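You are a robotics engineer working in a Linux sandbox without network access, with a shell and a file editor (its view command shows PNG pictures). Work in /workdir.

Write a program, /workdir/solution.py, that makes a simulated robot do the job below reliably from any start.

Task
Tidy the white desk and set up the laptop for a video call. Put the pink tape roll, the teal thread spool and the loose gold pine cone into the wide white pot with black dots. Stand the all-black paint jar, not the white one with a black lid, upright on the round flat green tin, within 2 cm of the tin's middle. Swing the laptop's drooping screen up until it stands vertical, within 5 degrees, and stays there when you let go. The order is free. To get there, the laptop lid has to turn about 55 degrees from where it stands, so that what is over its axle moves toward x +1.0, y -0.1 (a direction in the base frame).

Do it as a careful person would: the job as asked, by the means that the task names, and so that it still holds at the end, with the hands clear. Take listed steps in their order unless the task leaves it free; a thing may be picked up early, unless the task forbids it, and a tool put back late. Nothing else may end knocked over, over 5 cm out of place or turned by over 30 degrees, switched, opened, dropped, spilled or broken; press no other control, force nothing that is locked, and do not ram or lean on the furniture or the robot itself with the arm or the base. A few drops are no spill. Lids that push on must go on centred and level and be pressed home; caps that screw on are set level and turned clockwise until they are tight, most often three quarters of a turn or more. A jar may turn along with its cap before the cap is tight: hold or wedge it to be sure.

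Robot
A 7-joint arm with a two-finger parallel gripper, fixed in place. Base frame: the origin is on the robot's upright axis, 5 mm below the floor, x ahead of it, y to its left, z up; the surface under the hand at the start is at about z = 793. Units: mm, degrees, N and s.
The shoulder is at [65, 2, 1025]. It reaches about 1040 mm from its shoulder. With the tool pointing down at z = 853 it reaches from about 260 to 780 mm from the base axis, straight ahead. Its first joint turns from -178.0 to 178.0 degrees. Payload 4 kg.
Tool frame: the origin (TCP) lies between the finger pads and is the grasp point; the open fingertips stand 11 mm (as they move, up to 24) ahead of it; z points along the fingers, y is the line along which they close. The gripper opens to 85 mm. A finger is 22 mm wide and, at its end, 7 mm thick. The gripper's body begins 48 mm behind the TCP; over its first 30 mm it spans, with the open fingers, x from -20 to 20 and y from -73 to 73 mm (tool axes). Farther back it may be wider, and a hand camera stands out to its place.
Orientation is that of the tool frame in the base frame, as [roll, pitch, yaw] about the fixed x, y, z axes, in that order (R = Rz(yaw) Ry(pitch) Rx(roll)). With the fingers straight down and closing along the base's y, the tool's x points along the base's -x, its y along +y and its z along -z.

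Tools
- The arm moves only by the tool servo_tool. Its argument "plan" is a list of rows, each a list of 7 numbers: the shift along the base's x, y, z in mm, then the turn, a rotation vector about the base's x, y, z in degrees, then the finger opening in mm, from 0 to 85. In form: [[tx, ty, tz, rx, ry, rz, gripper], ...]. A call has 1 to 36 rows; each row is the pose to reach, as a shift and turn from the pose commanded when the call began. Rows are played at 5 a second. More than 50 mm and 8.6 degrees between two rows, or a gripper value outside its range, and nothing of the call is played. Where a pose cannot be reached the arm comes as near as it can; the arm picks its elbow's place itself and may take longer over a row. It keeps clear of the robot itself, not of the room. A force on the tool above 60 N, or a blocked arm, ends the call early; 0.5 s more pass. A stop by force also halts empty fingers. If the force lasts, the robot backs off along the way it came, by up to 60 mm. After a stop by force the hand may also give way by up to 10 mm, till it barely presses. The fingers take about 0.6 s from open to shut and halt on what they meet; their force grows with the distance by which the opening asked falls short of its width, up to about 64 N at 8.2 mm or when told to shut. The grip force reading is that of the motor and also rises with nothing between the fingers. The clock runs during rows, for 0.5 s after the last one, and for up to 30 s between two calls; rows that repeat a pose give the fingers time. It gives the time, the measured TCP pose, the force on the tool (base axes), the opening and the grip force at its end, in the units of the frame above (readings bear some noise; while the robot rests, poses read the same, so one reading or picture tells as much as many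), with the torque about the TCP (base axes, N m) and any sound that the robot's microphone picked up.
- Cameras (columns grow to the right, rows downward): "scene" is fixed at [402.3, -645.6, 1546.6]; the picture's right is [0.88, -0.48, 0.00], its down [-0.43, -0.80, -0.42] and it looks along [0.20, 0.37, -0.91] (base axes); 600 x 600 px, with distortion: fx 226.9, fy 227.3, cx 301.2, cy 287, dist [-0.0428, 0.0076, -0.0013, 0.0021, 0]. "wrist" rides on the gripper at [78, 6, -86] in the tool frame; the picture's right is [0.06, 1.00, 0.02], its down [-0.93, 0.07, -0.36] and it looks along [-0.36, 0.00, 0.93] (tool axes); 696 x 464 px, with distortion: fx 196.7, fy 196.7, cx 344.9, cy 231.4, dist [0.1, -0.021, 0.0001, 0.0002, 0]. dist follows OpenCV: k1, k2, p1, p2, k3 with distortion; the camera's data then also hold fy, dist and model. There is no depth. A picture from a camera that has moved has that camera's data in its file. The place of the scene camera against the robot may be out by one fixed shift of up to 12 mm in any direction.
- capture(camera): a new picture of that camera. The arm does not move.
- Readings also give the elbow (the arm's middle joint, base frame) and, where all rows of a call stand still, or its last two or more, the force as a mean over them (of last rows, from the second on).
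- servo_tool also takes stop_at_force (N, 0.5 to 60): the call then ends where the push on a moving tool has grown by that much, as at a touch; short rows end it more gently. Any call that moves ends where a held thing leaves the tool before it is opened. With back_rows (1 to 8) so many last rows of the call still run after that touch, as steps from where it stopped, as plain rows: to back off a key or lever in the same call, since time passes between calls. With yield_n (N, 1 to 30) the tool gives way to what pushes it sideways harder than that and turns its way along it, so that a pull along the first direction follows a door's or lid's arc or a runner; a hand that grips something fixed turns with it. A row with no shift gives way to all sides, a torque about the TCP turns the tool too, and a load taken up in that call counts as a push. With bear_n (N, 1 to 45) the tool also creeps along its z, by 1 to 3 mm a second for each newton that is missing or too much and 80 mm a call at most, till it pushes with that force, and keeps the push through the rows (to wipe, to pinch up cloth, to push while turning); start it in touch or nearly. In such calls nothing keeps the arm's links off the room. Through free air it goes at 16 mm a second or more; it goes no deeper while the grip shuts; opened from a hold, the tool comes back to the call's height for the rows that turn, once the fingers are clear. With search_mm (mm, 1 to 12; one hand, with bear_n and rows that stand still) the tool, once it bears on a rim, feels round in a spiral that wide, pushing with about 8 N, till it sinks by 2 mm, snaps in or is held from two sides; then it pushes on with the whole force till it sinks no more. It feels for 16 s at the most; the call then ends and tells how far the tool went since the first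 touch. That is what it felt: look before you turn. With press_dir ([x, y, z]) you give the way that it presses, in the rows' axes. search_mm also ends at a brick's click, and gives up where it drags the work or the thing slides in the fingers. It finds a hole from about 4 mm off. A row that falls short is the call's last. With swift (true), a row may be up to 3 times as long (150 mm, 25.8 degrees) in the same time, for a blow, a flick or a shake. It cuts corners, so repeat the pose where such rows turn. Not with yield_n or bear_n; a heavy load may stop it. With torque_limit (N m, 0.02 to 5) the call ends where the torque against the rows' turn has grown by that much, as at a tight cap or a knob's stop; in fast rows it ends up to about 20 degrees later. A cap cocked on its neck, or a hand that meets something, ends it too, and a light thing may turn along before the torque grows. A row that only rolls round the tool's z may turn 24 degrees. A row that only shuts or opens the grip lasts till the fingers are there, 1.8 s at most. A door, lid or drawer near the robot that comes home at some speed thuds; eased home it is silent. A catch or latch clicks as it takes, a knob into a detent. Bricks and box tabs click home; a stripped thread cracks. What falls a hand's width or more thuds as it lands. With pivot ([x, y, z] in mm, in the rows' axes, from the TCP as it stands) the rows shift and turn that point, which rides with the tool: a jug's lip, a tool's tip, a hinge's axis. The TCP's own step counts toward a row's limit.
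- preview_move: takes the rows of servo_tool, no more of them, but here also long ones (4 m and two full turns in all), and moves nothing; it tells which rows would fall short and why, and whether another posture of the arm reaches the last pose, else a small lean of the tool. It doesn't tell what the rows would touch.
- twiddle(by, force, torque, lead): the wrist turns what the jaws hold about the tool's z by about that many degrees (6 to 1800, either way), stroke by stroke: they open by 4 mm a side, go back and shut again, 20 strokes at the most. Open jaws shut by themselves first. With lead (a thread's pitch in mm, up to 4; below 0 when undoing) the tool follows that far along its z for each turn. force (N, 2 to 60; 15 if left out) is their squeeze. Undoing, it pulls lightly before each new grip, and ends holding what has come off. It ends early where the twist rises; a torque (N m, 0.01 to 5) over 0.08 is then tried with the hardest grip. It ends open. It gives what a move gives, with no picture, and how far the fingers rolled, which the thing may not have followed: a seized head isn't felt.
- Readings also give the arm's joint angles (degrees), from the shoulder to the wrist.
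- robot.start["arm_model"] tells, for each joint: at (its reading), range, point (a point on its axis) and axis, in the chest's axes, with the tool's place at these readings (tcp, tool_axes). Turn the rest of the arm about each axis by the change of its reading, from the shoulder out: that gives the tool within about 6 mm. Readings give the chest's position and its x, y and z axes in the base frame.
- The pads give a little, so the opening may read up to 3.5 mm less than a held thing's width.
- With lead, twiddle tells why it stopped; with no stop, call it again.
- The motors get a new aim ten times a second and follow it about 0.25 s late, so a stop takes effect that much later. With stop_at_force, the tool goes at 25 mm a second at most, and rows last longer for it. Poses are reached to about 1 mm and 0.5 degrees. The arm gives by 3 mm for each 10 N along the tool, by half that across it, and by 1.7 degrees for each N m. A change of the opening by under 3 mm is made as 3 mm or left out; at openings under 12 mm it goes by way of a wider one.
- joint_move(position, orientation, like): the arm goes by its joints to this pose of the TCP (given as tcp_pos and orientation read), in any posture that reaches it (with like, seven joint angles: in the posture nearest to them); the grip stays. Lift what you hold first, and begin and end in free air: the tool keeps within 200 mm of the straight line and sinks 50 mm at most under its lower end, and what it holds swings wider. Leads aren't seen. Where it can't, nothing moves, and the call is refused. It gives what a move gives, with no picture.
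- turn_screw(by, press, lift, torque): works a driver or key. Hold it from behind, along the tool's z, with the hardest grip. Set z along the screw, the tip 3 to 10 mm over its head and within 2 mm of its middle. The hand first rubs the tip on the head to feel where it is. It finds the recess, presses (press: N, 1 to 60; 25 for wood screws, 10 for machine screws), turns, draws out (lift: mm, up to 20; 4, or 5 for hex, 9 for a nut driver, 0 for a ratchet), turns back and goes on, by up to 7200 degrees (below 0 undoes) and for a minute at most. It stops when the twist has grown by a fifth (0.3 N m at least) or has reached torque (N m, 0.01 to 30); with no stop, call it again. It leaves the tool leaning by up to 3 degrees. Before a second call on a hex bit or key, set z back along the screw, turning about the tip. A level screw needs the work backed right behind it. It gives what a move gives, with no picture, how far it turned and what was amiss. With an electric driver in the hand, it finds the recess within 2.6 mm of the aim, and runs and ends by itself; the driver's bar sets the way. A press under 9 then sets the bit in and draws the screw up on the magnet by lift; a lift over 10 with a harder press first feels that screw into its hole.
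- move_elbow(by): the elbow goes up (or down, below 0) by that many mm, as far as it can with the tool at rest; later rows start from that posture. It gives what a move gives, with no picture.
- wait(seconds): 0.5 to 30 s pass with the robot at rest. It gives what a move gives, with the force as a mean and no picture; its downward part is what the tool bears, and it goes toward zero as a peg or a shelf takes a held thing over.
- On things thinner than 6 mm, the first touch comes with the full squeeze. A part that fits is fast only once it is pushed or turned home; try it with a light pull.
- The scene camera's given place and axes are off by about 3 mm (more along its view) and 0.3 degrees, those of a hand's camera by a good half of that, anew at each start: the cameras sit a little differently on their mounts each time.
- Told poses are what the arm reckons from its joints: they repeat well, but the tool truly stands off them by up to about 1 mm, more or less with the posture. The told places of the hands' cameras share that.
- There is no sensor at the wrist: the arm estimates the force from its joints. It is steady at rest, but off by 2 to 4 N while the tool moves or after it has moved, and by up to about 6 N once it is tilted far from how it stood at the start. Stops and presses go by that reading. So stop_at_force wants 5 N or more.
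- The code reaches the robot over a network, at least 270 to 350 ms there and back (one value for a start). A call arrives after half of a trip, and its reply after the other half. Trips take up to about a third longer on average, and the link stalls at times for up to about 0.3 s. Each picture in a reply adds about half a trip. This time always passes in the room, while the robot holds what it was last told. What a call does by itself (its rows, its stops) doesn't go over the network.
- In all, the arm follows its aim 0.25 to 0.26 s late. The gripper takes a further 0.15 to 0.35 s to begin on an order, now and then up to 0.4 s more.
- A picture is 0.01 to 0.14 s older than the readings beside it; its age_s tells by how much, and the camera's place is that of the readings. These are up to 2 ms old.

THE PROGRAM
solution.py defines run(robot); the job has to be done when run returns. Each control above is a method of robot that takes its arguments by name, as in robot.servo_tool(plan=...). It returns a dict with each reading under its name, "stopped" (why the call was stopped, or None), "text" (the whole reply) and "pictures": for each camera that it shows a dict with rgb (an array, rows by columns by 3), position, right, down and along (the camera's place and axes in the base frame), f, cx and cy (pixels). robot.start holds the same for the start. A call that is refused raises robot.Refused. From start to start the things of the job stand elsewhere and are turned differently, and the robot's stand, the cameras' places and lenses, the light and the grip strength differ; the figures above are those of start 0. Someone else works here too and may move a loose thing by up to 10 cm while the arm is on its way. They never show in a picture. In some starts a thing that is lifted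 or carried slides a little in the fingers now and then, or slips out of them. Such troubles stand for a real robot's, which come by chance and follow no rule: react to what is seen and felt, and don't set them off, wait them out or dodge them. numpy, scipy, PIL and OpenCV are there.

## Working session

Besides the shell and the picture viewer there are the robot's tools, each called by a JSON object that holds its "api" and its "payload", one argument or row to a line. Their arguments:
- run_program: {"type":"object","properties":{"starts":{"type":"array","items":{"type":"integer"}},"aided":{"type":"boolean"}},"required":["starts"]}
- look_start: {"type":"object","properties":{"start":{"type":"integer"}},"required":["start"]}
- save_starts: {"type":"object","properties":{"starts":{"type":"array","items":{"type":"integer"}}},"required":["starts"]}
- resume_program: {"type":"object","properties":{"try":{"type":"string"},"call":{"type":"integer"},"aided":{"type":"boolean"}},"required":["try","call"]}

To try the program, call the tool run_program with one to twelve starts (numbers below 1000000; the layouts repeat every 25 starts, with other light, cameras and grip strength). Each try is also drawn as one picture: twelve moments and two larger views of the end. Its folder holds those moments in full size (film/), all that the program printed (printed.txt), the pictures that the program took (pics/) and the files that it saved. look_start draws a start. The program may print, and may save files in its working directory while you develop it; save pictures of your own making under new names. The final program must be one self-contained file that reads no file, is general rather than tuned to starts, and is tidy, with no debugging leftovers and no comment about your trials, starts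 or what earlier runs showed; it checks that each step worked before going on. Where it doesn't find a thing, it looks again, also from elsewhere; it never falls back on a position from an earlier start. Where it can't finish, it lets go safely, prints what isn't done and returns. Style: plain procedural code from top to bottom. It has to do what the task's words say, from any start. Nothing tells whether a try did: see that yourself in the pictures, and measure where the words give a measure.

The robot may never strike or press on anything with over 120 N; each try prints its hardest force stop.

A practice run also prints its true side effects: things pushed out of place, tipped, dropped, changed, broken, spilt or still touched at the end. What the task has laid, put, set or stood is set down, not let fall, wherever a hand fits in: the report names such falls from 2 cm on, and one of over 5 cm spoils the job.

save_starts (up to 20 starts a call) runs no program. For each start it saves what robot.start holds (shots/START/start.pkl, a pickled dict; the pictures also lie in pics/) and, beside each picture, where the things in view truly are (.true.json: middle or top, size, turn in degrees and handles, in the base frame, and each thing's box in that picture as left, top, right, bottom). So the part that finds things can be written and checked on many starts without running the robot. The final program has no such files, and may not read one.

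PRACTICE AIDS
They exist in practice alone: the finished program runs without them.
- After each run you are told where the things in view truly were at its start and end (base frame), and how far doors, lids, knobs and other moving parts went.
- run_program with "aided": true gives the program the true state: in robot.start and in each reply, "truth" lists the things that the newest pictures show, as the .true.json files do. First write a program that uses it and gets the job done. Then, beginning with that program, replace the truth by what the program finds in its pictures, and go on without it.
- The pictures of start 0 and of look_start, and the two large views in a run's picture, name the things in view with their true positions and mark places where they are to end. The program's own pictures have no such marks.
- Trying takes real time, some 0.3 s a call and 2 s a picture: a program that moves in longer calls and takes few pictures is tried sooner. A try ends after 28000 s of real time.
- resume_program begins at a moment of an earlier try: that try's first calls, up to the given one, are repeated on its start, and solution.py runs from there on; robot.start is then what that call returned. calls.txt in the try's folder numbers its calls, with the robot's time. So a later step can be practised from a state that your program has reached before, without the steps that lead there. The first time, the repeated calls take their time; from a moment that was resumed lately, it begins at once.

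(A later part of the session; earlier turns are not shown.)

```bash
cd /workdir && ls && cat build.sh && wc -l src/* && cat src/10_head* src/20_geom* src/25_arm*
```

```text
base.py
build.sh
cam.py
dbg.py
dev.py
e22.py
e23.py
e24.py
e25.py
ed.py
exh.py
exp_lever.py
kin.py
lib.py
mont.py
pics
rep.py
runs
shots
smoke.py
solution.py
src
src_v1
start0
summ.py
summ2.py
sv.py
t1.py
t10.py
t11.py
t12.py
t13.py
t14.py
t15.py
t16.py
t17.py
t18.py
t19.py
t2.py
t20.py
t3.py
t4.py
t5.py
t6.py
t7.py
t8.py
t9.py
v
x1.py
x2.py
x3.py
xp.py
#!/bin/bash
# build.sh [extra files]: concatenates src and the extras into solution.py
cd /workdir; python - "$@" <<'P'
import glob,sys
s="\n".join(open(f).read() for f in sorted(glob.glob('src/*.py')))+"".join(open(f).read() for f in sys.argv[1:])
open('solution.py','w').write(s); compile(s,'solution.py','exec'); print(s.count("\n"),'lines')
P
   70 src/10_head.py
   70 src/20_geom.py
  112 src/25_arm.py
  123 src/30_pictures.py
   73 src/40_laptop.py
   93 src/50_things.py
  152 src/60_looking.py
  143 src/70_lid.py
  215 src/80_handling.py
   69 src/90_main.py
 1120 total
"""Tidy the desk and stand the laptop's screen upright.

The program looks over the desk, does one step that is still open, and looks
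again, until the pictures show that nothing is left to do.

Lengths are in mm, angles in degrees, forces in N. The sizes of things are
nominal; they are multiplied by a scale that is measured on the laptop.
"Desk axes" and "laptop axes" have x pointing away from the robot, y to the
left and z up.
"""
import cv2
import numpy as np
from scipy.spatial.transform import Rotation

UP = np.array([0.0, 0.0, 1.0])
UNSEEN = -999.0

# The arm
SHOULDER = np.array([60, 1.3, 1025])
UPPER_ARM, FOREARM, HAND_LENGTH = 420.8, 314.4, 309.5
OPEN, RELEASE = 85, 8
TOUCH = 7

# From the shut fingertips to the wrist's rim, and to the corner of the camera's housing (along the hand, across it)
WRIST_LEVER = 211.4
HOUSING_LEVER = (182, 80.6)

# The laptop's plates, from its hinge: near end, far end, half width, lower face, upper face
BASE = (0, 287, 209, -19.5, -6.5)
LID = (1, 284, 209, -3, 3.5)
SCREEN = (17, 275, 202.7, -2.5, -2.5)
PALM_REST = 172
DROOP = 35
HINGE_HEIGHT = 98
DESK_HEIGHT = 788

# The other things as stacks of cylinders: bottom, top, radius
SHAPES = {"tape": [(0, 16, 24)],
          "spool": [(0, 59, 14.5)],
          "cone": [(0, 38, 24), (38, 54, 19), (54, 67, 11)],
          "jar": [(0, 60, 32.5), (60, 79, 27)],
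          "white jar": [(60, 79, 27)],
          "tin": [(0, 48, 54)],
          "pot": [(0, 44, 68), (44, 88, 72), (88, 132, 77)]}
TAPE_HOLE = 15
POT_FLOOR, POT_FLOOR_RADIUS, POT_MOUTH_RADIUS = 6, 63.5, 73.5
SMALL_THINGS = ("tape", "spool", "cone")
CARRIED_THINGS = SMALL_THINGS + ("jar",)

# Round edges that give a thing's exact place: height, radius
RINGS = {"jar": [(79, 27)], "tin": [(48, 54)], "pot": [(131, 77), (POT_FLOOR, POT_FLOOR_RADIUS)]}
LEAST_RING_SHARE = {"jar": 0.62, "tin": 0.62, "pot": 0.45}

# The least likeness at which a thing counts as found
LEAST_LIKENESS = {"tape": 0.25, "spool": 0.25, "cone": 0.45, "jar": 0.35, "white jar": 0.3, "tin": 0.35, "pot": 0.2}

# Where the camera is and what it looks at, in desk axes from under the laptop's hinge
VIEWPOINTS = {"far right": ((-400, -185, 345), (-290, -450, 30)),
              "high right": ((-400, -130, 600), (-140, -130, 190)),
              "high left": ((-400, 300, 600), (-140, 300, 190)),
              "far left": ((-390, 470, 430), (-300, 470, 30)),
              "left": ((-390, 200, 430), (-300, 200, 30))}

# Shifts of the camera from the viewpoints, to look again from elsewhere
ASIDES = ((0, 0, 0), (-20, 70, -20), (-10, -100, -30))

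# Strips of the desk: from y, to y, and the viewpoints that see them
STRIPS = {"left": (90, 620, ("high right", "high left", "far left", "left")),
          "middle": (-220, 90, ("high right", "high left", "left")),
          "right": (-700, -220, ("far right", "high right"))}

# ---------------------------------------------------------------- geometry

def sin(angle):
    return np.sin(np.radians(angle))


def cos(angle):
    return np.cos(np.radians(angle))


def asin(value):
    return np.degrees(np.arcsin(np.clip(value, -1, 1)))


def acos(value):
    return 90 - asin(value)


def atan2(y, x):
    return np.degrees(np.arctan2(y, x))


def corner(first, second, opposite):
    """The angle between two sides of a triangle."""
    return acos((first ** 2 + second ** 2 - opposite ** 2) / (2 * first * second))


def dot(first, second):
    return np.einsum("...i,...i", first, second)


def norm(vectors):
    return np.sqrt(dot(vectors, vectors))


def unit(vectors):
    return vectors / (norm(vectors)[..., None] + 1e-9)


def wrap(angle):
    return (angle + 180) % 360 - 180


def level(angle):
    """The level unit vector(s) that point this way."""
    return np.stack([cos(angle), sin(angle), 0 * cos(angle)], axis=-1)


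def heading_of(vector):
    return atan2(vector[1], vector[0])


def at_level(point, height):
    return np.array([point[0], point[1], height])


def turn(axis, angle):
    return Rotation.from_rotvec(np.multiply(axis, angle), degrees=True).as_matrix()


def axes(yaw):
    """Rows: the x, y and z axes of a frame that is turned by yaw."""
    return turn(UP, yaw).T


def lattice(*ranges):
    """All combinations of the values, one to a row."""
    return np.stack(np.meshgrid(*ranges, indexing="ij"), axis=-1).reshape(-1, len(ranges)).astype(float)


# ---------------------------------------------------------------- the arm

def hand(heading, tilt=0):
    """Tool axes with the camera on the side of the heading and the fingers tilted from straight down toward it."""
    return turn(UP, heading) @ np.diag([1, -1, -1]) @ turn([0, 1, 0], tilt)


def fingertips(gap):
    """How far the fingertips stand ahead of the TCP."""
    return np.sqrt(57.15 ** 2 - (gap / 2 - 5.7) ** 2) - 32.8


def bearing(point):
    return heading_of(point - SHOULDER)


def posture(point, tool):
    """The joint angles for a pose, with the elbow up."""
    wrist = point - HAND_LENGTH * tool[:, 2] - SHOULDER
    span = norm(wrist)
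    swing = heading_of(wrist)
    lean = atan2(norm(wrist[:2]), wrist[2]) - corner(UPPER_ARM, span, FOREARM)
    bend = 180 - corner(UPPER_ARM, FOREARM, span)
    rest = (turn(UP, swing) @ turn([0, 1, 0], lean + bend)).T @ tool @ np.diag([-1, -1, 1])
    side = 1 if rest[0, 2] >= 0 else -1
    return np.array([swing, lean, 0, bend, -atan2(side * rest[1, 2], side * rest[0, 2]),
                     side * acos(rest[2, 2]), -atan2(side * rest[2, 1], -side * rest[2, 0])])


def reachable(point, tool):
    joints, span = posture(point, tool), norm(point - HAND_LENGTH * tool[:, 2] - SHOULDER)
    return 285 < span < 705 and abs(joints[5]) < 112 and abs(joints[6]) < 160


def note(job, reply):
    """Keeps the readings of a reply; gives why the call was stopped, or None."""
    job["reply"], job["tcp"] = reply, np.array(reply["tcp_pos"], float)
    job["tool"] = Rotation.from_euler("xyz", reply["orientation"], degrees=True).as_matrix()
    return reply.get("stopped")


def play(job, shifts, turns=0, **options):
    """Plays rows of shifts and turns at the opening last asked for."""
    shifts = np.array(shifts, float)
    rows = np.column_stack([shifts, turns + 0 * shifts, np.full(len(shifts), job["gap"])])
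    return note(job, job["robot"].servo_tool(plan=rows.tolist(), **options))


def follow(job, poses, **options):
    """Goes through up to 36 poses that lie close together."""
    turns = Rotation.from_matrix([tool @ job["tool"].T for _, tool in poses]).as_rotvec(degrees=True)
    return play(job, [point - job["tcp"] for point, _ in poses], turns, **options)


def lean_and_heading(point, tool):
    """A tool's lean from straight down (x and y of a rotation vector) and its heading, within the wrist's range."""
    lean = unit(np.cross(tool[:, 2], UP)) * acos(-tool[2, 2])
    straight = turn(lean, -1) @ tool
    outward = bearing(point - HAND_LENGTH * tool[:, 2] / 2)
    return lean + UP * (outward + wrap(heading_of(straight[:, 0]) - outward))


def glide(job, point, tool, pace, **options):
    """Goes straight toward a pose, by pace mm a row; gives why it stopped on the way, or None."""
    for _ in range(4):
        first = lean_and_heading(job["tcp"], job["tool"])
        shift, change = point - job["tcp"], lean_and_heading(point, tool) - first
        count = int(max(norm(shift) / pace, (norm(change[:2]) + abs(change[2])) / 8)) + 1
        parts = np.arange(1, count + 1)[:21 if norm(change) > 150 else 36, None] / count
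        tools = [turn(angles * [1, 1, 0], 1) @ hand(angles[2]) for angles in first + parts * change]
        stopped = follow(job, list(zip(job["tcp"] + parts * shift, tools)), **options)
        if stopped or len(parts) == count:
            break
    return stopped


def move(job, point, tool=None, pace=40):
    """Goes straight to a pose through free air."""
    stopped = glide(job, point, job["tool"] if tool is None else tool, pace)
    if stopped or norm(point - job["tcp"]) > 15:
        raise RuntimeError(f"a move ended early ({stopped or 'out of reach'})")


def feel(job, point):
    """Goes slowly toward a point and stops at a touch; gives how far it is short of the point."""
    glide(job, point, job["tool"], 5, stop_at_force=TOUCH)
    return norm(point - job["tcp"])


def take_posture(job, point, tool):
    """Goes by the joints to the elbow-up posture of a pose; gives whether the robot could."""
    try:
        angles = Rotation.from_matrix(tool).as_euler("xyz", degrees=True)
        return not note(job, job["robot"].joint_move(position=point.tolist(), orientation=angles.tolist(),
                                                     like=posture(point, tool).tolist()))
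    except job["robot"].Refused:
        return False


def travel(job, point, tool, slack=25):
    """Goes straight to a pose in free air, and puts the elbow back up if it has strayed."""
    stopped = glide(job, point, tool, 40)
    if stopped:
        raise RuntimeError(f"a move ended early ({stopped})")
    if np.abs(job["reply"]["joint angles"] - posture(point, tool)).max() > slack or norm(point - job["tcp"]) > 5:
        take_posture(job, point, tool)


def set_gap(job, gap):
    job["gap"] = float(np.clip(gap, 0, OPEN))
    play(job, [0 * UP])
```

```bash
cd /workdir && cat src/70_lid* && cat exh.py x3.py xp.py
```

```text
# ---------------------------------------------------------------- raising the screen

def by_lid(laptop, angle, radius, before):
    """The point this far from the hinge and this far before the screen, for a lid at this angle."""
    local = np.array([-radius * cos(angle) - before * sin(angle), 0, radius * sin(angle) - before * cos(angle)])
    return laptop["hinge"] + local @ laptop["axes"]


def laptop_shift(job):
    """How far the laptop has slid, in desk axes."""
    return job["home"]["axes"] @ (by_lid(job["laptop"], 0, 140, 0) - by_lid(job["home"], 0, 140, 0))


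def push_lid(job, goal):
    """Pushes the top of the lid along its arc with the fingertips; gives whether a light push was enough."""
    laptop, radius = job["laptop"], LID[1] * job["scale"] - 14
    angle, tool = laptop["angle"], hand(laptop["yaw"] + 15, 60)
    tip = tool @ [11, 0, fingertips(0)]
    job["gap"] = 0
    travel(job, by_lid(laptop, angle, radius + 60, 16) - tip, tool)
    follow(job, [(by_lid(laptop, angle, radius + out, before) - tip, tool)
                 for out, before in ((40, 22), (20, 22), (0, 19), (0, 14))])
    arc = [(by_lid(laptop, step, radius, 3.5) - tip, tool) for step in np.linspace(angle - 1, goal, 12)]
    stopped = follow(job, arc, stop_at_force=9)
    back, _, height = laptop["axes"] @ (job["tcp"] + tip - laptop["hinge"])
    follow(job, [(by_lid(laptop, atan2(height, -back), radius + out, before) - tip, tool)
                 for out, before in ((0, 5), (0, 10), (0, 16), (0, 22), (20, 24), (40, 24), (60, 24), (80, 24))])
    return not stopped


def lever_pitch(angle, foot, clearance=0):
    """The hand's pitch at which the camera's housing is this clear of the lid, with the fingertips on the base."""
    length, offset = HOUSING_LEVER
    return angle + asin((foot * sin(angle) - clearance) / np.hypot(length, offset)) - atan2(offset, length)


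def lever_pose(tips, direction, pitch, twist, lean=0):
    tool = turn(level(direction + 90), pitch - 90) @ turn(level(direction), lean) @ hand(direction + twist)
    return tips - fingertips(0) * tool[:, 2], tool


def lever(job, way, direction, swing, pull):
    """Holds the laptop's base down with the fingertips and swings the hand up about them, which lifts the lid.

    The fingertips pull a little against the lid's push, unless the laptop already stands far forward."""
    job["gap"] = 0
    travel(job, *way[0], slack=5)
    if follow(job, way[1:]):
        glide(job, *way[0], 15)
        raise RuntimeError("the hand met something on its way under the lid")
    press = {"bear_n": 44, "press_dir": [0, 0, -1]}
    play(job, [0 * UP] * 6, **dict(press, bear_n=15))
    play(job, [0 * UP] * 6, **press)
    pull *= ramp(laptop_shift(job)[0], -40, -30)
    rows = np.arange(1, 37)[:, None]
    play(job, -level(direction) * np.interp(rows, [0, 8, 28, 36], [0, pull, pull, 0.6 * pull]),
         level(direction + 90) * np.interp(rows, [0, 26, 28, 36], [0, swing, swing, swing - 14]),
         pivot=(fingertips(0) * job["tool"][:, 2]).tolist(), **press)
    play(job, 7 * rows[:6] * UP)
    move(job, job["tcp"] + 60 * UP - 70 * level(direction), pace=20)


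def lever_from_front(job, twist, clearance, last_pitch):
    """Levers a low lid from the palm rest; the hand slides in under the lid's edge."""
    laptop, scale = job["laptop"], job["scale"]
    foot = laptop["hinge"] + np.array([-PALM_REST, 100, 0]) * scale @ laptop["axes"]
    direction = bearing(foot)
    back = -level(direction) / cos(direction - laptop["yaw"])
    edge = LID[1] * scale * level(laptop["angle"]) - [PALM_REST * scale, 11, 0]
    pitch, depth = atan2(edge[1], edge[0]) - asin(clearance / norm(edge)), np.sqrt(norm(edge) ** 2 - clearance ** 2)
    way = []
    for part in np.linspace(0, 1, 16):
        now = 88 + (pitch - 88) * part ** 1.5
        out, height, _ = edge + level(now - 90) * (clearance + 15 * (1 - part ** 2)) - level(now) * depth * part
        way.append(lever_pose(foot + back * out + UP * (11 + max(height, 0)), direction, now, twist))
    lever(job, way, direction, last_pitch - pitch, 8)
    move(job, job["tcp"] + 150 * UP - 20 * level(direction))


def lever_from_side(job, lag):
    """Levers a steep lid from the strip left of the keys; gives the foot's place and the hand's last pitch."""
    laptop = job["laptop"]
    for foot in range(90, 70, -5):
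        tips = laptop["hinge"] + np.array([-foot, 192 * job["scale"] + 6, 11]) @ laptop["axes"]
        last_pitch = lever_pitch(88, foot) + lag
        if reachable(*lever_pose(tips - 15 * laptop["axes"][0] - 15 * UP, laptop["yaw"], last_pitch, 50, 18)):
            break
    pitch = lever_pitch(laptop["angle"], foot, 16)
    way = [lever_pose(tips + part * (80 * UP - 120 * laptop["axes"][0]), laptop["yaw"], pitch, 50, 18)
           for part in np.linspace(1, 0, 10)]
    lever(job, way, laptop["yaw"], last_pitch - pitch, 15)
    return foot, last_pitch


def draw_laptop_near(job, distance):
    """Pinches the lid's edge and draws the laptop square, this far nearer than it first stood."""
    laptop, home = job["laptop"], job["home"]
    radius, angle = LID[1] * job["scale"] - 14, laptop["angle"]
    tool = hand(laptop["yaw"], 90 - angle) @ turn(UP, -90)
    job["gap"] = 50
    travel(job, by_lid(laptop, angle, radius + 80, 0), tool, slack=5)
    move(job, by_lid(laptop, angle, radius, 0), tool, pace=15)
    set_gap(job, 2)
    square = turn(UP, home["yaw"] - laptop["yaw"]) @ tool
    glide(job, by_lid(home, angle, radius, 0) - distance * home["axes"][0], square, 6)
    set_gap(job, 50)
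    move(job, job["tcp"] - 70 * job["tool"][:, 2], pace=20)


def check_lid(job):
    if not measure_laptop(job, look_over(job, ["high right", "high left"])):
        raise RuntimeError("the laptop can't be made out")
    return job["laptop"]["angle"]


def raise_screen(job):
    """Pushes the lid up in stages. A hinge so stiff that the laptop would slide or tip is levered instead."""
    angle, palm_rest, lag, drawn = job["laptop"]["angle"], PALM_REST * job["scale"], 3, False
    for _ in range(14):
        if angle > 86.7:
            return
        if not job["stiff"]:
            job["stiff"] = not push_lid(job, angle + 8 if angle < 79 else 90)
            angle = check_lid(job)
            job["stiff"] |= laptop_shift(job)[0] > 10
        elif angle > 58 and laptop_shift(job)[0] > -20 and not drawn:
            draw_laptop_near(job, 31)
            angle, drawn = check_lid(job), True
        elif laptop_shift(job)[0] > 38:
            raise RuntimeError("the laptop would slide out of its place")
        elif angle < 40:
            lever_from_front(job, 130, 60, 172.7 - corner(WRIST_LEVER, palm_rest, LID[1] * job["scale"]))
            angle = check_lid(job)
        elif angle < 58:
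            last_pitch = lever_pitch(64, palm_rest) + 7
            lever_from_front(job, 50, 91, last_pitch)
            angle = check_lid(job)
            lag = 1.6 * (last_pitch - lever_pitch(angle, palm_rest))
        else:
            foot, last_pitch = lever_from_side(job, np.clip(lag, 0, 16))
            angle = check_lid(job)
            lag = last_pitch - lever_pitch(angle, foot)

# ======== experiment harness
np.set_printoptions(suppress=True, precision=1, linewidth=200)
def truth_laptop(job):
    T={t["name"]:t for t in job["robot"].capture(camera="scene")["truth"] if isinstance(t,dict)}
    if "laptop lid" not in T: T={t["name"]:t for t in job["robot"].capture(camera="wrist")["truth"] if isinstance(t,dict)}
    L=T["laptop lid"]; job["T"]=T
    return laptop_from([*L["pivot"],atan2(-L["axis"][0],L["axis"][1]),job["scale"],L["now"]])
def show(job,tag=""):
    l=truth_laptop(job); r=job["reply"]; z=l["axes"]@job["tool"][:,2]; L=job["T"]["laptop lid"]; c=l["axes"]@(np.array(L["centre"])-L["pivot"])
    tips=job["tcp"]+fingertips(r["finger_gap"])*job["tool"][:,2]
    print(tag,"lid %.1f tip %.1f"%(l["angle"],atan2(c[2],-c[0])-l["angle"]),"hinge",(l["hinge"]-job["home"]["hinge"]).astype(int),"yaw %.1f"%(l["yaw"]-job["home"]["yaw"]),"pitch %.1f"%atan2(-z[2],z[0]),"tips",(l["axes"]@(tips-l["hinge"])).round().astype(int),"F",(l["axes"]@r["ft_force"]).round().astype(int),"M",l["axes"]@r["torque"],r["finger_gap"],(r["stopped"] or "")[11:60])
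    return l
def begin(robot,home,scale,camera):
    job={"robot":robot,"gap":robot.start["finger_gap"],"held":None,"stiff":True,"aside":ASIDES[0],"things":{},"potted":set(),"tries":[],"camera":np.array(camera),"squint":-7}
    job["gap"]=min(job["gap"],85)
    note(job,robot.start); take_as_home(job,laptop_from([*home,scale,35])); job["laptop"]=truth_laptop(job)
    return job

def stroke(job,foot=90,pull=15,back=0,lag=8,lean=(18,18),twist=50,aim=89,y=198):
    laptop=job["laptop"]=truth_laptop(job); d=laptop["yaw"]
    tips = laptop["hinge"] + np.array([-foot, y, 9]) @ laptop["axes"]
    pitch = lever_pitch(laptop["angle"], foot, 14); last=lever_pitch(aim,foot)+lag
    way = [lever_pose(tips + part * (80 * UP - 120 * laptop["axes"][0]), d, pitch, twist, lean[0]) for part in np.linspace(1, 0, 10)]
    job["gap"]=0; travel(job,*way[0],slack=5); follow(job,way[1:])
    press={"bear_n":44,"press_dir":[0,0,-1]}
    play(job,[0*UP]*6,**dict(press,bear_n=15))
    press={"bear_n":45 if back else 44,"press_dir":(-UP*cos(back)-level(d)*sin(back)).tolist()}
    play(job,-level(d)*np.minimum(np.arange(1,8),4)[:,None]*2,**press); show(job,"pressed")
    rows=np.arange(1,37); part=np.interp(rows,[0,26,28,36],[0,1,1,1]); un=np.interp(rows,[28,36],[0,1])
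    turns=Rotation.from_matrix([lever_pose(tips,d,pitch+p*(last-pitch)-u*(lag+4),twist,lean[0]+p*(lean[1]-lean[0]))[1]@way[-1][1].T for p,u in zip(part,un)]).as_rotvec(degrees=True)
    play(job,-level(d)*np.interp(rows,[0,10,28,36],[0,pull-8,pull-8,0])[:,None],turns,pivot=(fingertips(0)*job["tool"][:,2]).tolist(),**press)
    show(job,"cmd %.0f"%last); print(np.round(job["reply"]["joint angles"]))
    play(job,7*rows[:6,None]*UP); move(job,job["tcp"]+60*UP-70*level(d),pace=20)
    return show(job,"after")
def run(robot):
    job=begin(robot,[822,-195,900,-4.7],1.0,[75.2,.6,-86.3])
    for p in PARAMS:
        if stroke(job,**p)["angle"]>87: break
PARAMS=[dict(pull=30),dict(pull=30,back=22)]
```

```bash
cd /workdir && cat src/60_looking* src/80_handling* src/90_main*
```

```text
# ---------------------------------------------------------------- looking

def look(job):
    """A new view from the wrist, with the hand and what it holds masked out."""
    half, tips = job["reply"]["finger_gap"] / 2, fingertips(job["reply"]["finger_gap"])
    boxes = [[(-23, -78, -90), (23, 78, -44)]]
    for side in (-1, 1):
        boxes.append([(-14, side * (half - 3), -44), (14, side * (half + 14), tips + 3)])
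        boxes.append([(-22, side * (half - 3), -60), (22, side * (half + 36), tips - 40)])
    if job["held"]:
        reach = size(job, job["held"]["kind"])[1] + 4
        boxes.append([(-reach, -reach, -40), (reach, reach, job["held"]["hang"] + 4)])
    return prepare(job["robot"].capture(camera="wrist")["pictures"]["wrist"], job["tcp"], job["tool"], boxes)


def look_from(job, eye, target):
    sight = target - eye
    tool = hand(heading_of(sight), atan2(norm(sight[:2]), -sight[2]) - job["squint"])
    job["gap"] = OPEN
    travel(job, eye - tool @ job["camera"], tool)
    return look(job)


def look_over(job, names):
    return [look_from(job, *on_desk(job, np.add(VIEWPOINTS[name], job["aside"]))) for name in names]


def take_as_home(job, laptop):
    """Notes where the laptop first stood; that gives the desk's axes and height and the scale of things."""
    job["home"] = job["laptop"] = laptop
    job["scale"], job["desk"] = laptop["scale"], laptop["hinge"][2] - HINGE_HEIGHT * laptop["scale"]


def find_laptop(job):
    """Looks for the laptop from high above, then measures it from all the viewpoints."""
    views = [prepare(job["robot"].start["pictures"]["scene"]), look(job)]
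    for heading in (0, 35, -35):
        eye, target = SHOULDER + 320 * level(heading) + 375 * UP, SHOULDER + 580 * level(heading) - 175 * UP
        take_posture(job, eye - hand(heading, 30) @ job["camera"], hand(heading, 30))
        views.append(look_from(job, eye, target))
        laptop, seen = fit_laptop(views[1:], spot_laptop([views[0], views[-1]]), [30, 30, 30, 8, 0.05, 5])
        if seen > 0.4:
            take_as_home(job, laptop)
            laptop, seen = fit_laptop(views[-1:] + look_over(job, VIEWPOINTS), [laptop["numbers"]],
                                      [30, 30, 30, 8, 0.05, 10], (20, 16, 12, 8, 5, 3, 2))
            if seen > 0.55:
                take_as_home(job, laptop)
                return
    raise RuntimeError("the laptop wasn't found")


def measure_laptop(job, views):
    """Takes the laptop's place, and then the exact angle of its lid; gives whether it could."""
    last = job["laptop"]
    guesses = [[*(last["hinge"] + slide * last["axes"][0]), last["yaw"], last["scale"], angle]
               for slide, angle in lattice(range(-32, 33, 16), np.arange(last["angle"] - 7, 101, 7))]
    laptop, _ = fit_laptop(views, guesses, [25, 15, 1, 4, 0.003, 8])
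    guesses = [[*laptop["numbers"][:5], angle] for angle in np.arange(26, 104, 1.5)]
    laptop, seen = fit_laptop(views, guesses, [8, 8, 1, 2, 0.003, 2], (3, 2))
    if seen > 0.5:
        job["laptop"] = laptop
    return seen > 0.5


def find(job, kind, *searches):
    """Notes where a thing is, or forgets it if none of the searches (views and points) shows it."""
    job["things"].pop(kind, None)
    thing = max((spot(job, views, kind, points) for views, points in searches), key=lambda match: match["score"])
    if thing["score"] > LEAST_LIKENESS[kind] * (1.3 if kind in job["potted"] else 1):
        job["things"][kind] = thing
    return kind in job["things"]


def fit_rings(job, views, kind):
    """Finds the exact place of an upright thing from its round edges; gives the share of them that was seen."""
    heights, radii = np.repeat(RINGS[kind], 48, axis=0).T[:, :, None] * job["scale"]
    outward = level(7.5 * np.arange(len(radii)))

    def outline(numbers, _eye):
        points = numbers[:3] + numbers[3] * radii * outward + (heights - size(job, kind)[0] / 2) * UP
        return points, np.cross(UP, outward), outward, np.ones(len(points))

    thing = job["things"][kind]
    fits = [fit_outline(views, "colour", outline, [*(thing["middle"] + shift), 1], [8, 8, 1, 0.01], (8, 5, 3, 2))
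            for shift in lattice([-6, 0, 6], [-6, 0, 6], [0])]
    numbers, seen = max(fits, key=lambda fit: fit[1])
    if seen > LEAST_RING_SHARE[kind]:
        job["things"][kind] = dict(thing, middle=numbers[:3])
    return seen


def search_strips(job, kind, strips):
    """Looks for a thing on these strips of the desk, in the views of the last survey."""
    searches = [([job["views"][name] for name in names],
                 on_desk(job, lattice(range(-470, 0, 10), range(first, last, 10), [0])))
                for first, last, names in map(STRIPS.get, strips)]
    if find(job, kind, *searches) and kind in RINGS and upright(job["things"][kind]):
        fit_rings(job, searches[0][0], kind)


def mask_pot(job):
    """Masks the pot out of the views, so that what lies in it isn't taken for a thing on the desk."""
    rings = np.vstack([radius * level(np.arange(0, 360, 15)) + height * UP for height, radius in RINGS["pot"]])
    for view in job["views"].values():
        pixels = project(view, at_level(job["things"]["pot"]["middle"], job["desk"]) + rings * job["scale"])
        pixels = np.int32(pixels[pixels[:, 0] > UNSEEN])
        if len(pixels):
            cv2.fillConvexPoly(view["free"], cv2.convexHull(pixels), 0)


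def apart(job, first, second):
    """The level distance between two things; infinite if one of them wasn't found."""
    things = job["things"]
    return norm((things[first]["middle"] - things[second]["middle"])[:2]) if {first, second} <= set(things) else np.inf


def look_into_pot(job, kinds):
    """Notes which of these things are seen to lie in the pot."""
    pot = job["things"]["pot"]["middle"]
    look_over(job, ["far right"])
    view = look_from(job, pot + 300 * UP - 30 * level(bearing(pot)), pot)
    spots = lattice(range(-70, 71, 2), range(-70, 71, 2), [0])
    pixels = project(view, pot + job["scale"] * spots[norm(spots) < POT_FLOOR_RADIUS])
    job["potted"] |= {kind for kind in kinds if sample(view["tints"][kind], pixels).mean() > 0.012}
    look_over(job, ["far right"])


def survey(job):
    """Looks over the whole desk and finds everything anew; looks into the pot for what is missing."""
    job["views"] = dict(zip(VIEWPOINTS, look_over(job, VIEWPOINTS)))
    measure_laptop(job, [job["views"]["high right"], job["views"]["high left"]])
    search_strips(job, "pot", ["right"])
    if "pot" in job["things"]:
        mask_pot(job)
    for kind in ("tin", "jar", "white jar") + SMALL_THINGS:
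        search_strips(job, kind, STRIPS if kind in SMALL_THINGS else ["left"])
    job["potted"] -= set(job["things"])
    missing = set(SMALL_THINGS) - set(job["things"]) - job["potted"]
    if missing and "pot" in job["things"]:
        look_into_pot(job, missing)


def look_closely(job, kind):
    """Checks from close by that a thing is still where it was seen, and takes its exact place."""
    views, before = [look(job)], job["things"][kind]
    if kind in RINGS and upright(before):
        found = fit_rings(job, views, kind) > LEAST_RING_SHARE[kind]
    else:
        found = find(job, kind, (views, before["middle"] + lattice(range(-20, 21, 5), range(-20, 21, 5), [0])))
    if not found or norm((job["things"][kind]["middle"] - before["middle"])[:2]) > 18:
        raise RuntimeError(f"the {kind} is no longer where it was seen")

# ---------------------------------------------------------------- choosing the hand's pose

def hand_points(job, gap):
    """Points on the outside of fingers, wrist and camera, in the tool frame."""
    tips = fingertips(gap)
    x, side, z = lattice([-1, 0, 1], [-1, 1], np.arange(tips, -95, -4)).T
    width = np.interp(z, [-95, -72, tips - 55, tips - 37, tips],
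                      [45, 64 + gap / 9, gap / 2 + 33, gap / 2 + 15, gap / 2 + 7])
    fingers = np.column_stack([x * np.where(z > tips - 37, 11, 14), side * width, z])
    angle, z = lattice(range(0, 360, 20), range(-80, -200, -20)).T
    camera = job["camera"] + lattice([-16, 3, 22], [-16, 0, 16], [4, -32])
    return np.vstack([fingers, 42 * level(angle) + z[:, None] * UP, camera])


def clearance(job, points, without):
    """The least distance from these points to the laptop and the known things."""
    laptop, length, half_width = job["laptop"], BASE[1] * job["scale"], BASE[2] * job["scale"]
    local = (points - laptop["hinge"]) @ laptop["axes"].T
    distances = []
    for angle, under in ((0, HINGE_HEIGHT), (laptop["angle"], 5)):
        turned = local @ turn([0, 1, 0], angle)
        distances.append(norm(turned - np.clip(turned, [-length, -half_width, -under], [0, half_width, 0])))
    for kind, thing in job["things"].items():
        if kind not in without:
            height, radius = size(job, kind)
            along = (points - thing["middle"]) @ thing["axis"]
            across = norm(points - thing["middle"] - along[:, None] * thing["axis"])
            distances.append(np.maximum(across - radius - 2, np.abs(along) - height / 2))
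    return np.min(distances)


def clutter(job, points):
    """The share of these points through which no view sees the bare desk."""
    bare = [sample(view["tints"]["desk"], project(view, points)) for view in job["views"].values()]
    return 1 - np.max(bare, axis=0).mean()


def choose_hand(job, point, gap, choices, without):
    """Of these headings and tilts, the one that is clearest of things and of the crowded back of the desk.

    Gives its cost and its tool axes."""
    best, body = (np.inf, None), hand_points(job, gap)
    for heading, tilt in choices:
        tool = hand(heading, tilt)
        points = point + body @ tool.T
        room = clearance(job, points, without)
        if room > -6 and reachable(point, tool):
            cost = (max(0, 22 - room) ** 2 / 4
                    + 40 * clutter(job, points[body[:, 2] > -30])
                    + 0.2 * max(0, np.max((points - on_desk(job, [-230, 0, 0])) @ job["home"]["axes"][0]))
                    + 0.03 * abs(wrap(heading - bearing(point))) + min(abs(tilt), 15))
            best = min(best, (cost, tool), key=lambda choice: choice[0])
    return best


def plan_grasp(job, kind):
    """How to take a thing. Its hang is the height of the TCP over its foot, its level that in the base frame.

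    A jar that lies is taken aslant, so that a quarter turn of the hand stands it up."""
    thing, (height, radius) = job["things"][kind], size(job, kind)
    along = heading_of(thing["axis"])
    if upright(thing):
        ground, choices = thing["middle"][2] - height / 2, lattice(range(0, 360, 10), [0, 15])
        tips = {"tape": 3, "spool": height - 26, "cone": 10, "jar": height - 50}[kind]
    elif kind == "jar":
        ground, tips = thing["middle"][2] - radius, radius - 16
        choices = [(along + 180, 45), (along + 180, 60), (along, -30), (along, -40)]
    else:
        ground, tips = thing["middle"][2] - radius, max(radius - 13, 3)
        choices = lattice([along, along + 180], [0, 15, 30])
    hang, gap = tips + fingertips(2 * radius), min(2 * radius + (24 if kind == "cone" else 20), OPEN)
    cost, tool = choose_hand(job, at_level(thing["middle"], ground + hang), gap, choices, [kind])
    return {"kind": kind, "cost": cost, "tool": tool, "level": ground + hang, "hang": hang, "gap": gap}


def plan_pot(job, blocked):
    """How to bring the held thing lowest into the pot, away from the blocked spots.

    Gives the tool axes, and the TCP's place from the pot's middle."""
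    scale, pot = job["scale"], job["things"]["pot"]["middle"]
    rim, radius = size(job, "pot")[0] / 2, size(job, job["held"]["kind"])[1]
    radii = np.array([POT_FLOOR_RADIUS, POT_MOUTH_RADIUS, POT_MOUTH_RADIUS + 8]) * scale
    sole = radius * level(np.arange(0, 360, 30)) + UP * job["held"]["hang"]
    body = np.vstack([sole, hand_points(job, job["reply"]["finger_gap"] + RELEASE)])
    favourite = bearing(pot) + {"tape": -15, "spool": 45, "cone": -45}[job["held"]["kind"]]
    best = (np.inf, None, None)
    for heading, tilt, ahead in lattice(bearing(pot) + np.arange(-60, 61, 15), range(0, 36, 4), range(-40, 41, 4)):
        tool = hand(heading, tilt)
        points = ahead * level(heading) + body @ tool.T
        wall = np.interp(norm(points[:, :2]) + 4, radii, [POT_FLOOR * scale - rim, rim, rim + 8])
        offset = ahead * level(heading) + UP * np.max(wall - points[:, 2])
        cost = (offset[2] + tool[2, 2] * job["held"]["hang"] + 0.1 * tilt + 0.05 * abs(heading - favourite)
                + sum(max(0, 40 - norm((offset - other)[:2])) for other in blocked))
        if cost < best[0] and reachable(pot + offset, tool) and reachable(pot + offset + 2 * rim * UP, tool):
            best = (cost, tool, offset)
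    if best[1] is None:
        raise RuntimeError("the pot is out of reach")
    return best[1:]


# ---------------------------------------------------------------- handling things

def holding(job):
    return job["reply"]["grip_force"] > 8 and job["reply"]["finger_gap"] > job["gap"] + 1


def check_hold(job):
    if not holding(job):
        raise RuntimeError("it isn't in the fingers")


def pick_up(job, kind):
    """Takes a thing from above, after a last look at it from close by."""
    grasp = plan_grasp(job, kind)
    tool, radius, was_upright = grasp["tool"], size(job, kind)[1], upright(job["things"][kind])
    retreat = tool[:, 2] / tool[2, 2] * max(job["desk"] + 155 - grasp["level"], 75)
    hover = at_level(job["things"][kind]["middle"], grasp["level"]) + retreat
    travel(job, hover + 70 * UP, tool)
    move(job, hover, tool)
    look_closely(job, kind)
    point = at_level(job["things"][kind]["middle"], grasp["level"])
    job["gap"] = grasp["gap"]
    move(job, point + retreat, tool)
    if grasp["hang"] < fingertips(2 * radius) + 6:
        if not 1.5 < feel(job, point - 16 * UP) < 21:
            raise RuntimeError("the fingers didn't find the ground beside it")
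        move(job, at_level(point, job["tcp"][2] - fingertips(job["gap"]) + grasp["hang"]), tool, pace=3)
    elif feel(job, point) > 4:
        raise RuntimeError("the fingers met something on their way down")
    for gap in np.arange(2 * radius - 6, radius / 2, -4):
        set_gap(job, gap)
        if job["reply"]["grip_force"] > 32 or job["reply"]["finger_gap"] > gap + 7:
            break
    check_hold(job)
    job["held"] = dict(grasp, point=job["tcp"])
    move(job, job["tcp"] + 30 * unit(retreat if was_upright else UP), pace=15)
    check_hold(job)


def release(job, wider, height):
    """Opens the fingers by this much and lifts them straight to this height."""
    job["held"] = None
    set_gap(job, job["reply"]["finger_gap"] + wider)
    glide(job, at_level(job["tcp"], max(height, job["tcp"][2])), job["tool"], 15)


def carry_to_pot(job, tool, height):
    """Carries the held thing low over the laptop's base to where the camera sees the pot's rim."""
    laptop = job["laptop"]
    if (job["tcp"] - laptop["hinge"]) @ laptop["axes"][1] > 0:
        tops = [thing["middle"][2] + size(job, kind)[0] / 2 for kind, thing in job["things"].items() if kind != "pot"]
        low = max(laptop["hinge"][2], *tops) + job["held"]["hang"] + 22
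        before = max(BASE[1] * job["scale"] - 70, LID[1] * job["scale"] * cos(laptop["angle"]) + 130)
        move(job, at_level(job["tcp"], low), pace=25)
        move(job, at_level(by_lid(laptop, 0, before, 0), low), hand(laptop["yaw"] - 30), pace=30)
    else:
        move(job, at_level(job["tcp"], height), pace=25)
    move(job, at_level(job["things"]["pot"]["middle"] - 75 * level(heading_of(tool[:, 0])), height), tool, pace=30)


def put_in_pot(job, kind):
    """Lowers a thing into the pot as far as the hand fits; tries another spot if it meets something."""
    pick_up(job, kind)
    height, blocked = job["desk"] + job["held"]["hang"] + size(job, "pot")[0] + 30, []
    carry_to_pot(job, plan_pot(job, blocked)[0], height)
    look_closely(job, "pot")
    pot = job["things"]["pot"]["middle"]
    for _ in range(3):
        tool, offset = plan_pot(job, blocked)
        move(job, at_level(job["tcp"], height), pace=20)
        move(job, at_level(pot + offset, height), tool, pace=20)
        check_hold(job)
        short = feel(job, pot + offset)
        check_hold(job)
        if short < 30:
            break
        blocked.append(offset)
    if job["tcp"][2] > height - 65:
        raise RuntimeError("it didn't go into the pot")
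    if short > 2:
        move(job, job["tcp"] + 4 * UP)
    release(job, RELEASE, height + 20)
    set_gap(job, OPEN)
    job["potted"].add(kind)


def stand_jar_on_tin(job):
    jar = job["things"]["jar"]
    pick_up(job, "jar")
    up = jar["axis"] @ job["held"]["tool"]
    rise = UP * (size(job, "tin")[0] / 2 + (job["held"]["hang"] if upright(jar) else size(job, "jar")[0] / 2))
    point = job["things"]["tin"]["middle"] + rise
    tool = choose_hand(job, point, OPEN, lattice(range(0, 360, 10), [atan2(up[0], -up[2])]), ["jar", "tin"])[1]
    if tool is None:
        raise RuntimeError("the tin is out of reach")
    move(job, at_level(job["tcp"], point[2] + 40), pace=20)
    move(job, at_level(point - 25 * tool[:, 0] - 50 * tool[:, 2], point[2] + 40), tool, pace=20)
    look_closely(job, "tin")
    point = job["things"]["tin"]["middle"] + rise
    move(job, point + 30 * UP, tool, pace=10)
    if feel(job, point - 12 * UP) < 2:
        raise RuntimeError("it found nothing to stand on")
    release(job, 18, point[2] + 110)


def let_go(job):
    """Puts back what the hand still holds and lifts the hand clear."""
    held = job["held"]
    if held and holding(job):
        height = job["desk"] + size(job, "pot")[0] + held["hang"] + 20
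        glide(job, at_level(job["tcp"], height), job["tool"], 20)
        glide(job, at_level(held["point"], height), held["tool"], 30)
        feel(job, at_level(job["tcp"], held["point"][2] - 10))
    release(job, RELEASE, job["desk"] + 230)

# ---------------------------------------------------------------- the job

def open_steps(job):
    """The steps that the last survey shows to be undone."""
    steps = [] if job["laptop"] and abs(job["laptop"]["angle"] - 90) < 4.3 else ["screen"]
    steps += [kind for kind in SMALL_THINGS if kind not in job["potted"]]
    return steps if apart(job, "jar", "tin") < 14 and upright(job["things"]["jar"]) else steps + ["jar"]


def effort(job, step):
    """What speaks against doing this step next; infinite if it can't be done."""
    if job["tries"].count(step) >= (3 if step == "screen" else 6):
        return np.inf
    if step == "screen":
        return -1
    if not {step, "tin" if step == "jar" else "pot"} <= set(job["things"]):
        return np.inf
    return plan_grasp(job, step)["cost"] + 30 * CARRIED_THINGS.index(step) + 20 * job["tries"].count(step)


def next_step(job):
    """The easiest of the open steps, or None if none can be done."""
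    least, step = min([(effort(job, step), step) for step in open_steps(job)], default=(np.inf, None))
    return step if least < np.inf else None


def attempt(job, step):
    job["tries"].append(step)
    try:
        if step == "screen":
            raise_screen(job)
        elif step == "jar":
            stand_jar_on_tin(job)
        else:
            put_in_pot(job, step)
    except (RuntimeError, job["robot"].Refused) as trouble:
        print(f"Trouble with the {step}: {trouble}")
        let_go(job)


def tidy(job):
    """Does step after step, each checked by a survey. When no step is left to try, it looks from elsewhere."""
    asides = list(ASIDES[1:])
    while open_steps(job):
        step = next_step(job)
        if step:
            attempt(job, step)
        elif asides:
            job["aside"] = asides.pop(0)
        else:
            return
        survey(job)


def run(robot):
    job = {"robot": robot, "gap": OPEN, "held": None, "laptop": None, "stiff": False, "aside": ASIDES[0],
           "things": {}, "potted": set(), "tries": []}
    note(job, robot.start)
    camera = robot.start["pictures"]["wrist"]
    job["camera"], along = (camera["position"] - job["tcp"]) @ job["tool"], camera["along"] @ job["tool"]
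    job["squint"] = (atan2(along[0], along[2]) + atan2(0.92 * camera["cy"], camera["fy"]) - 33) / 2
    try:
        find_laptop(job)
        tidy(job)
    except (RuntimeError, robot.Refused) as trouble:
        print(f"Gave up: {trouble}")
    steps = open_steps(job)
    print("Not done: " + ", ".join(steps) if steps else "All done.")
```

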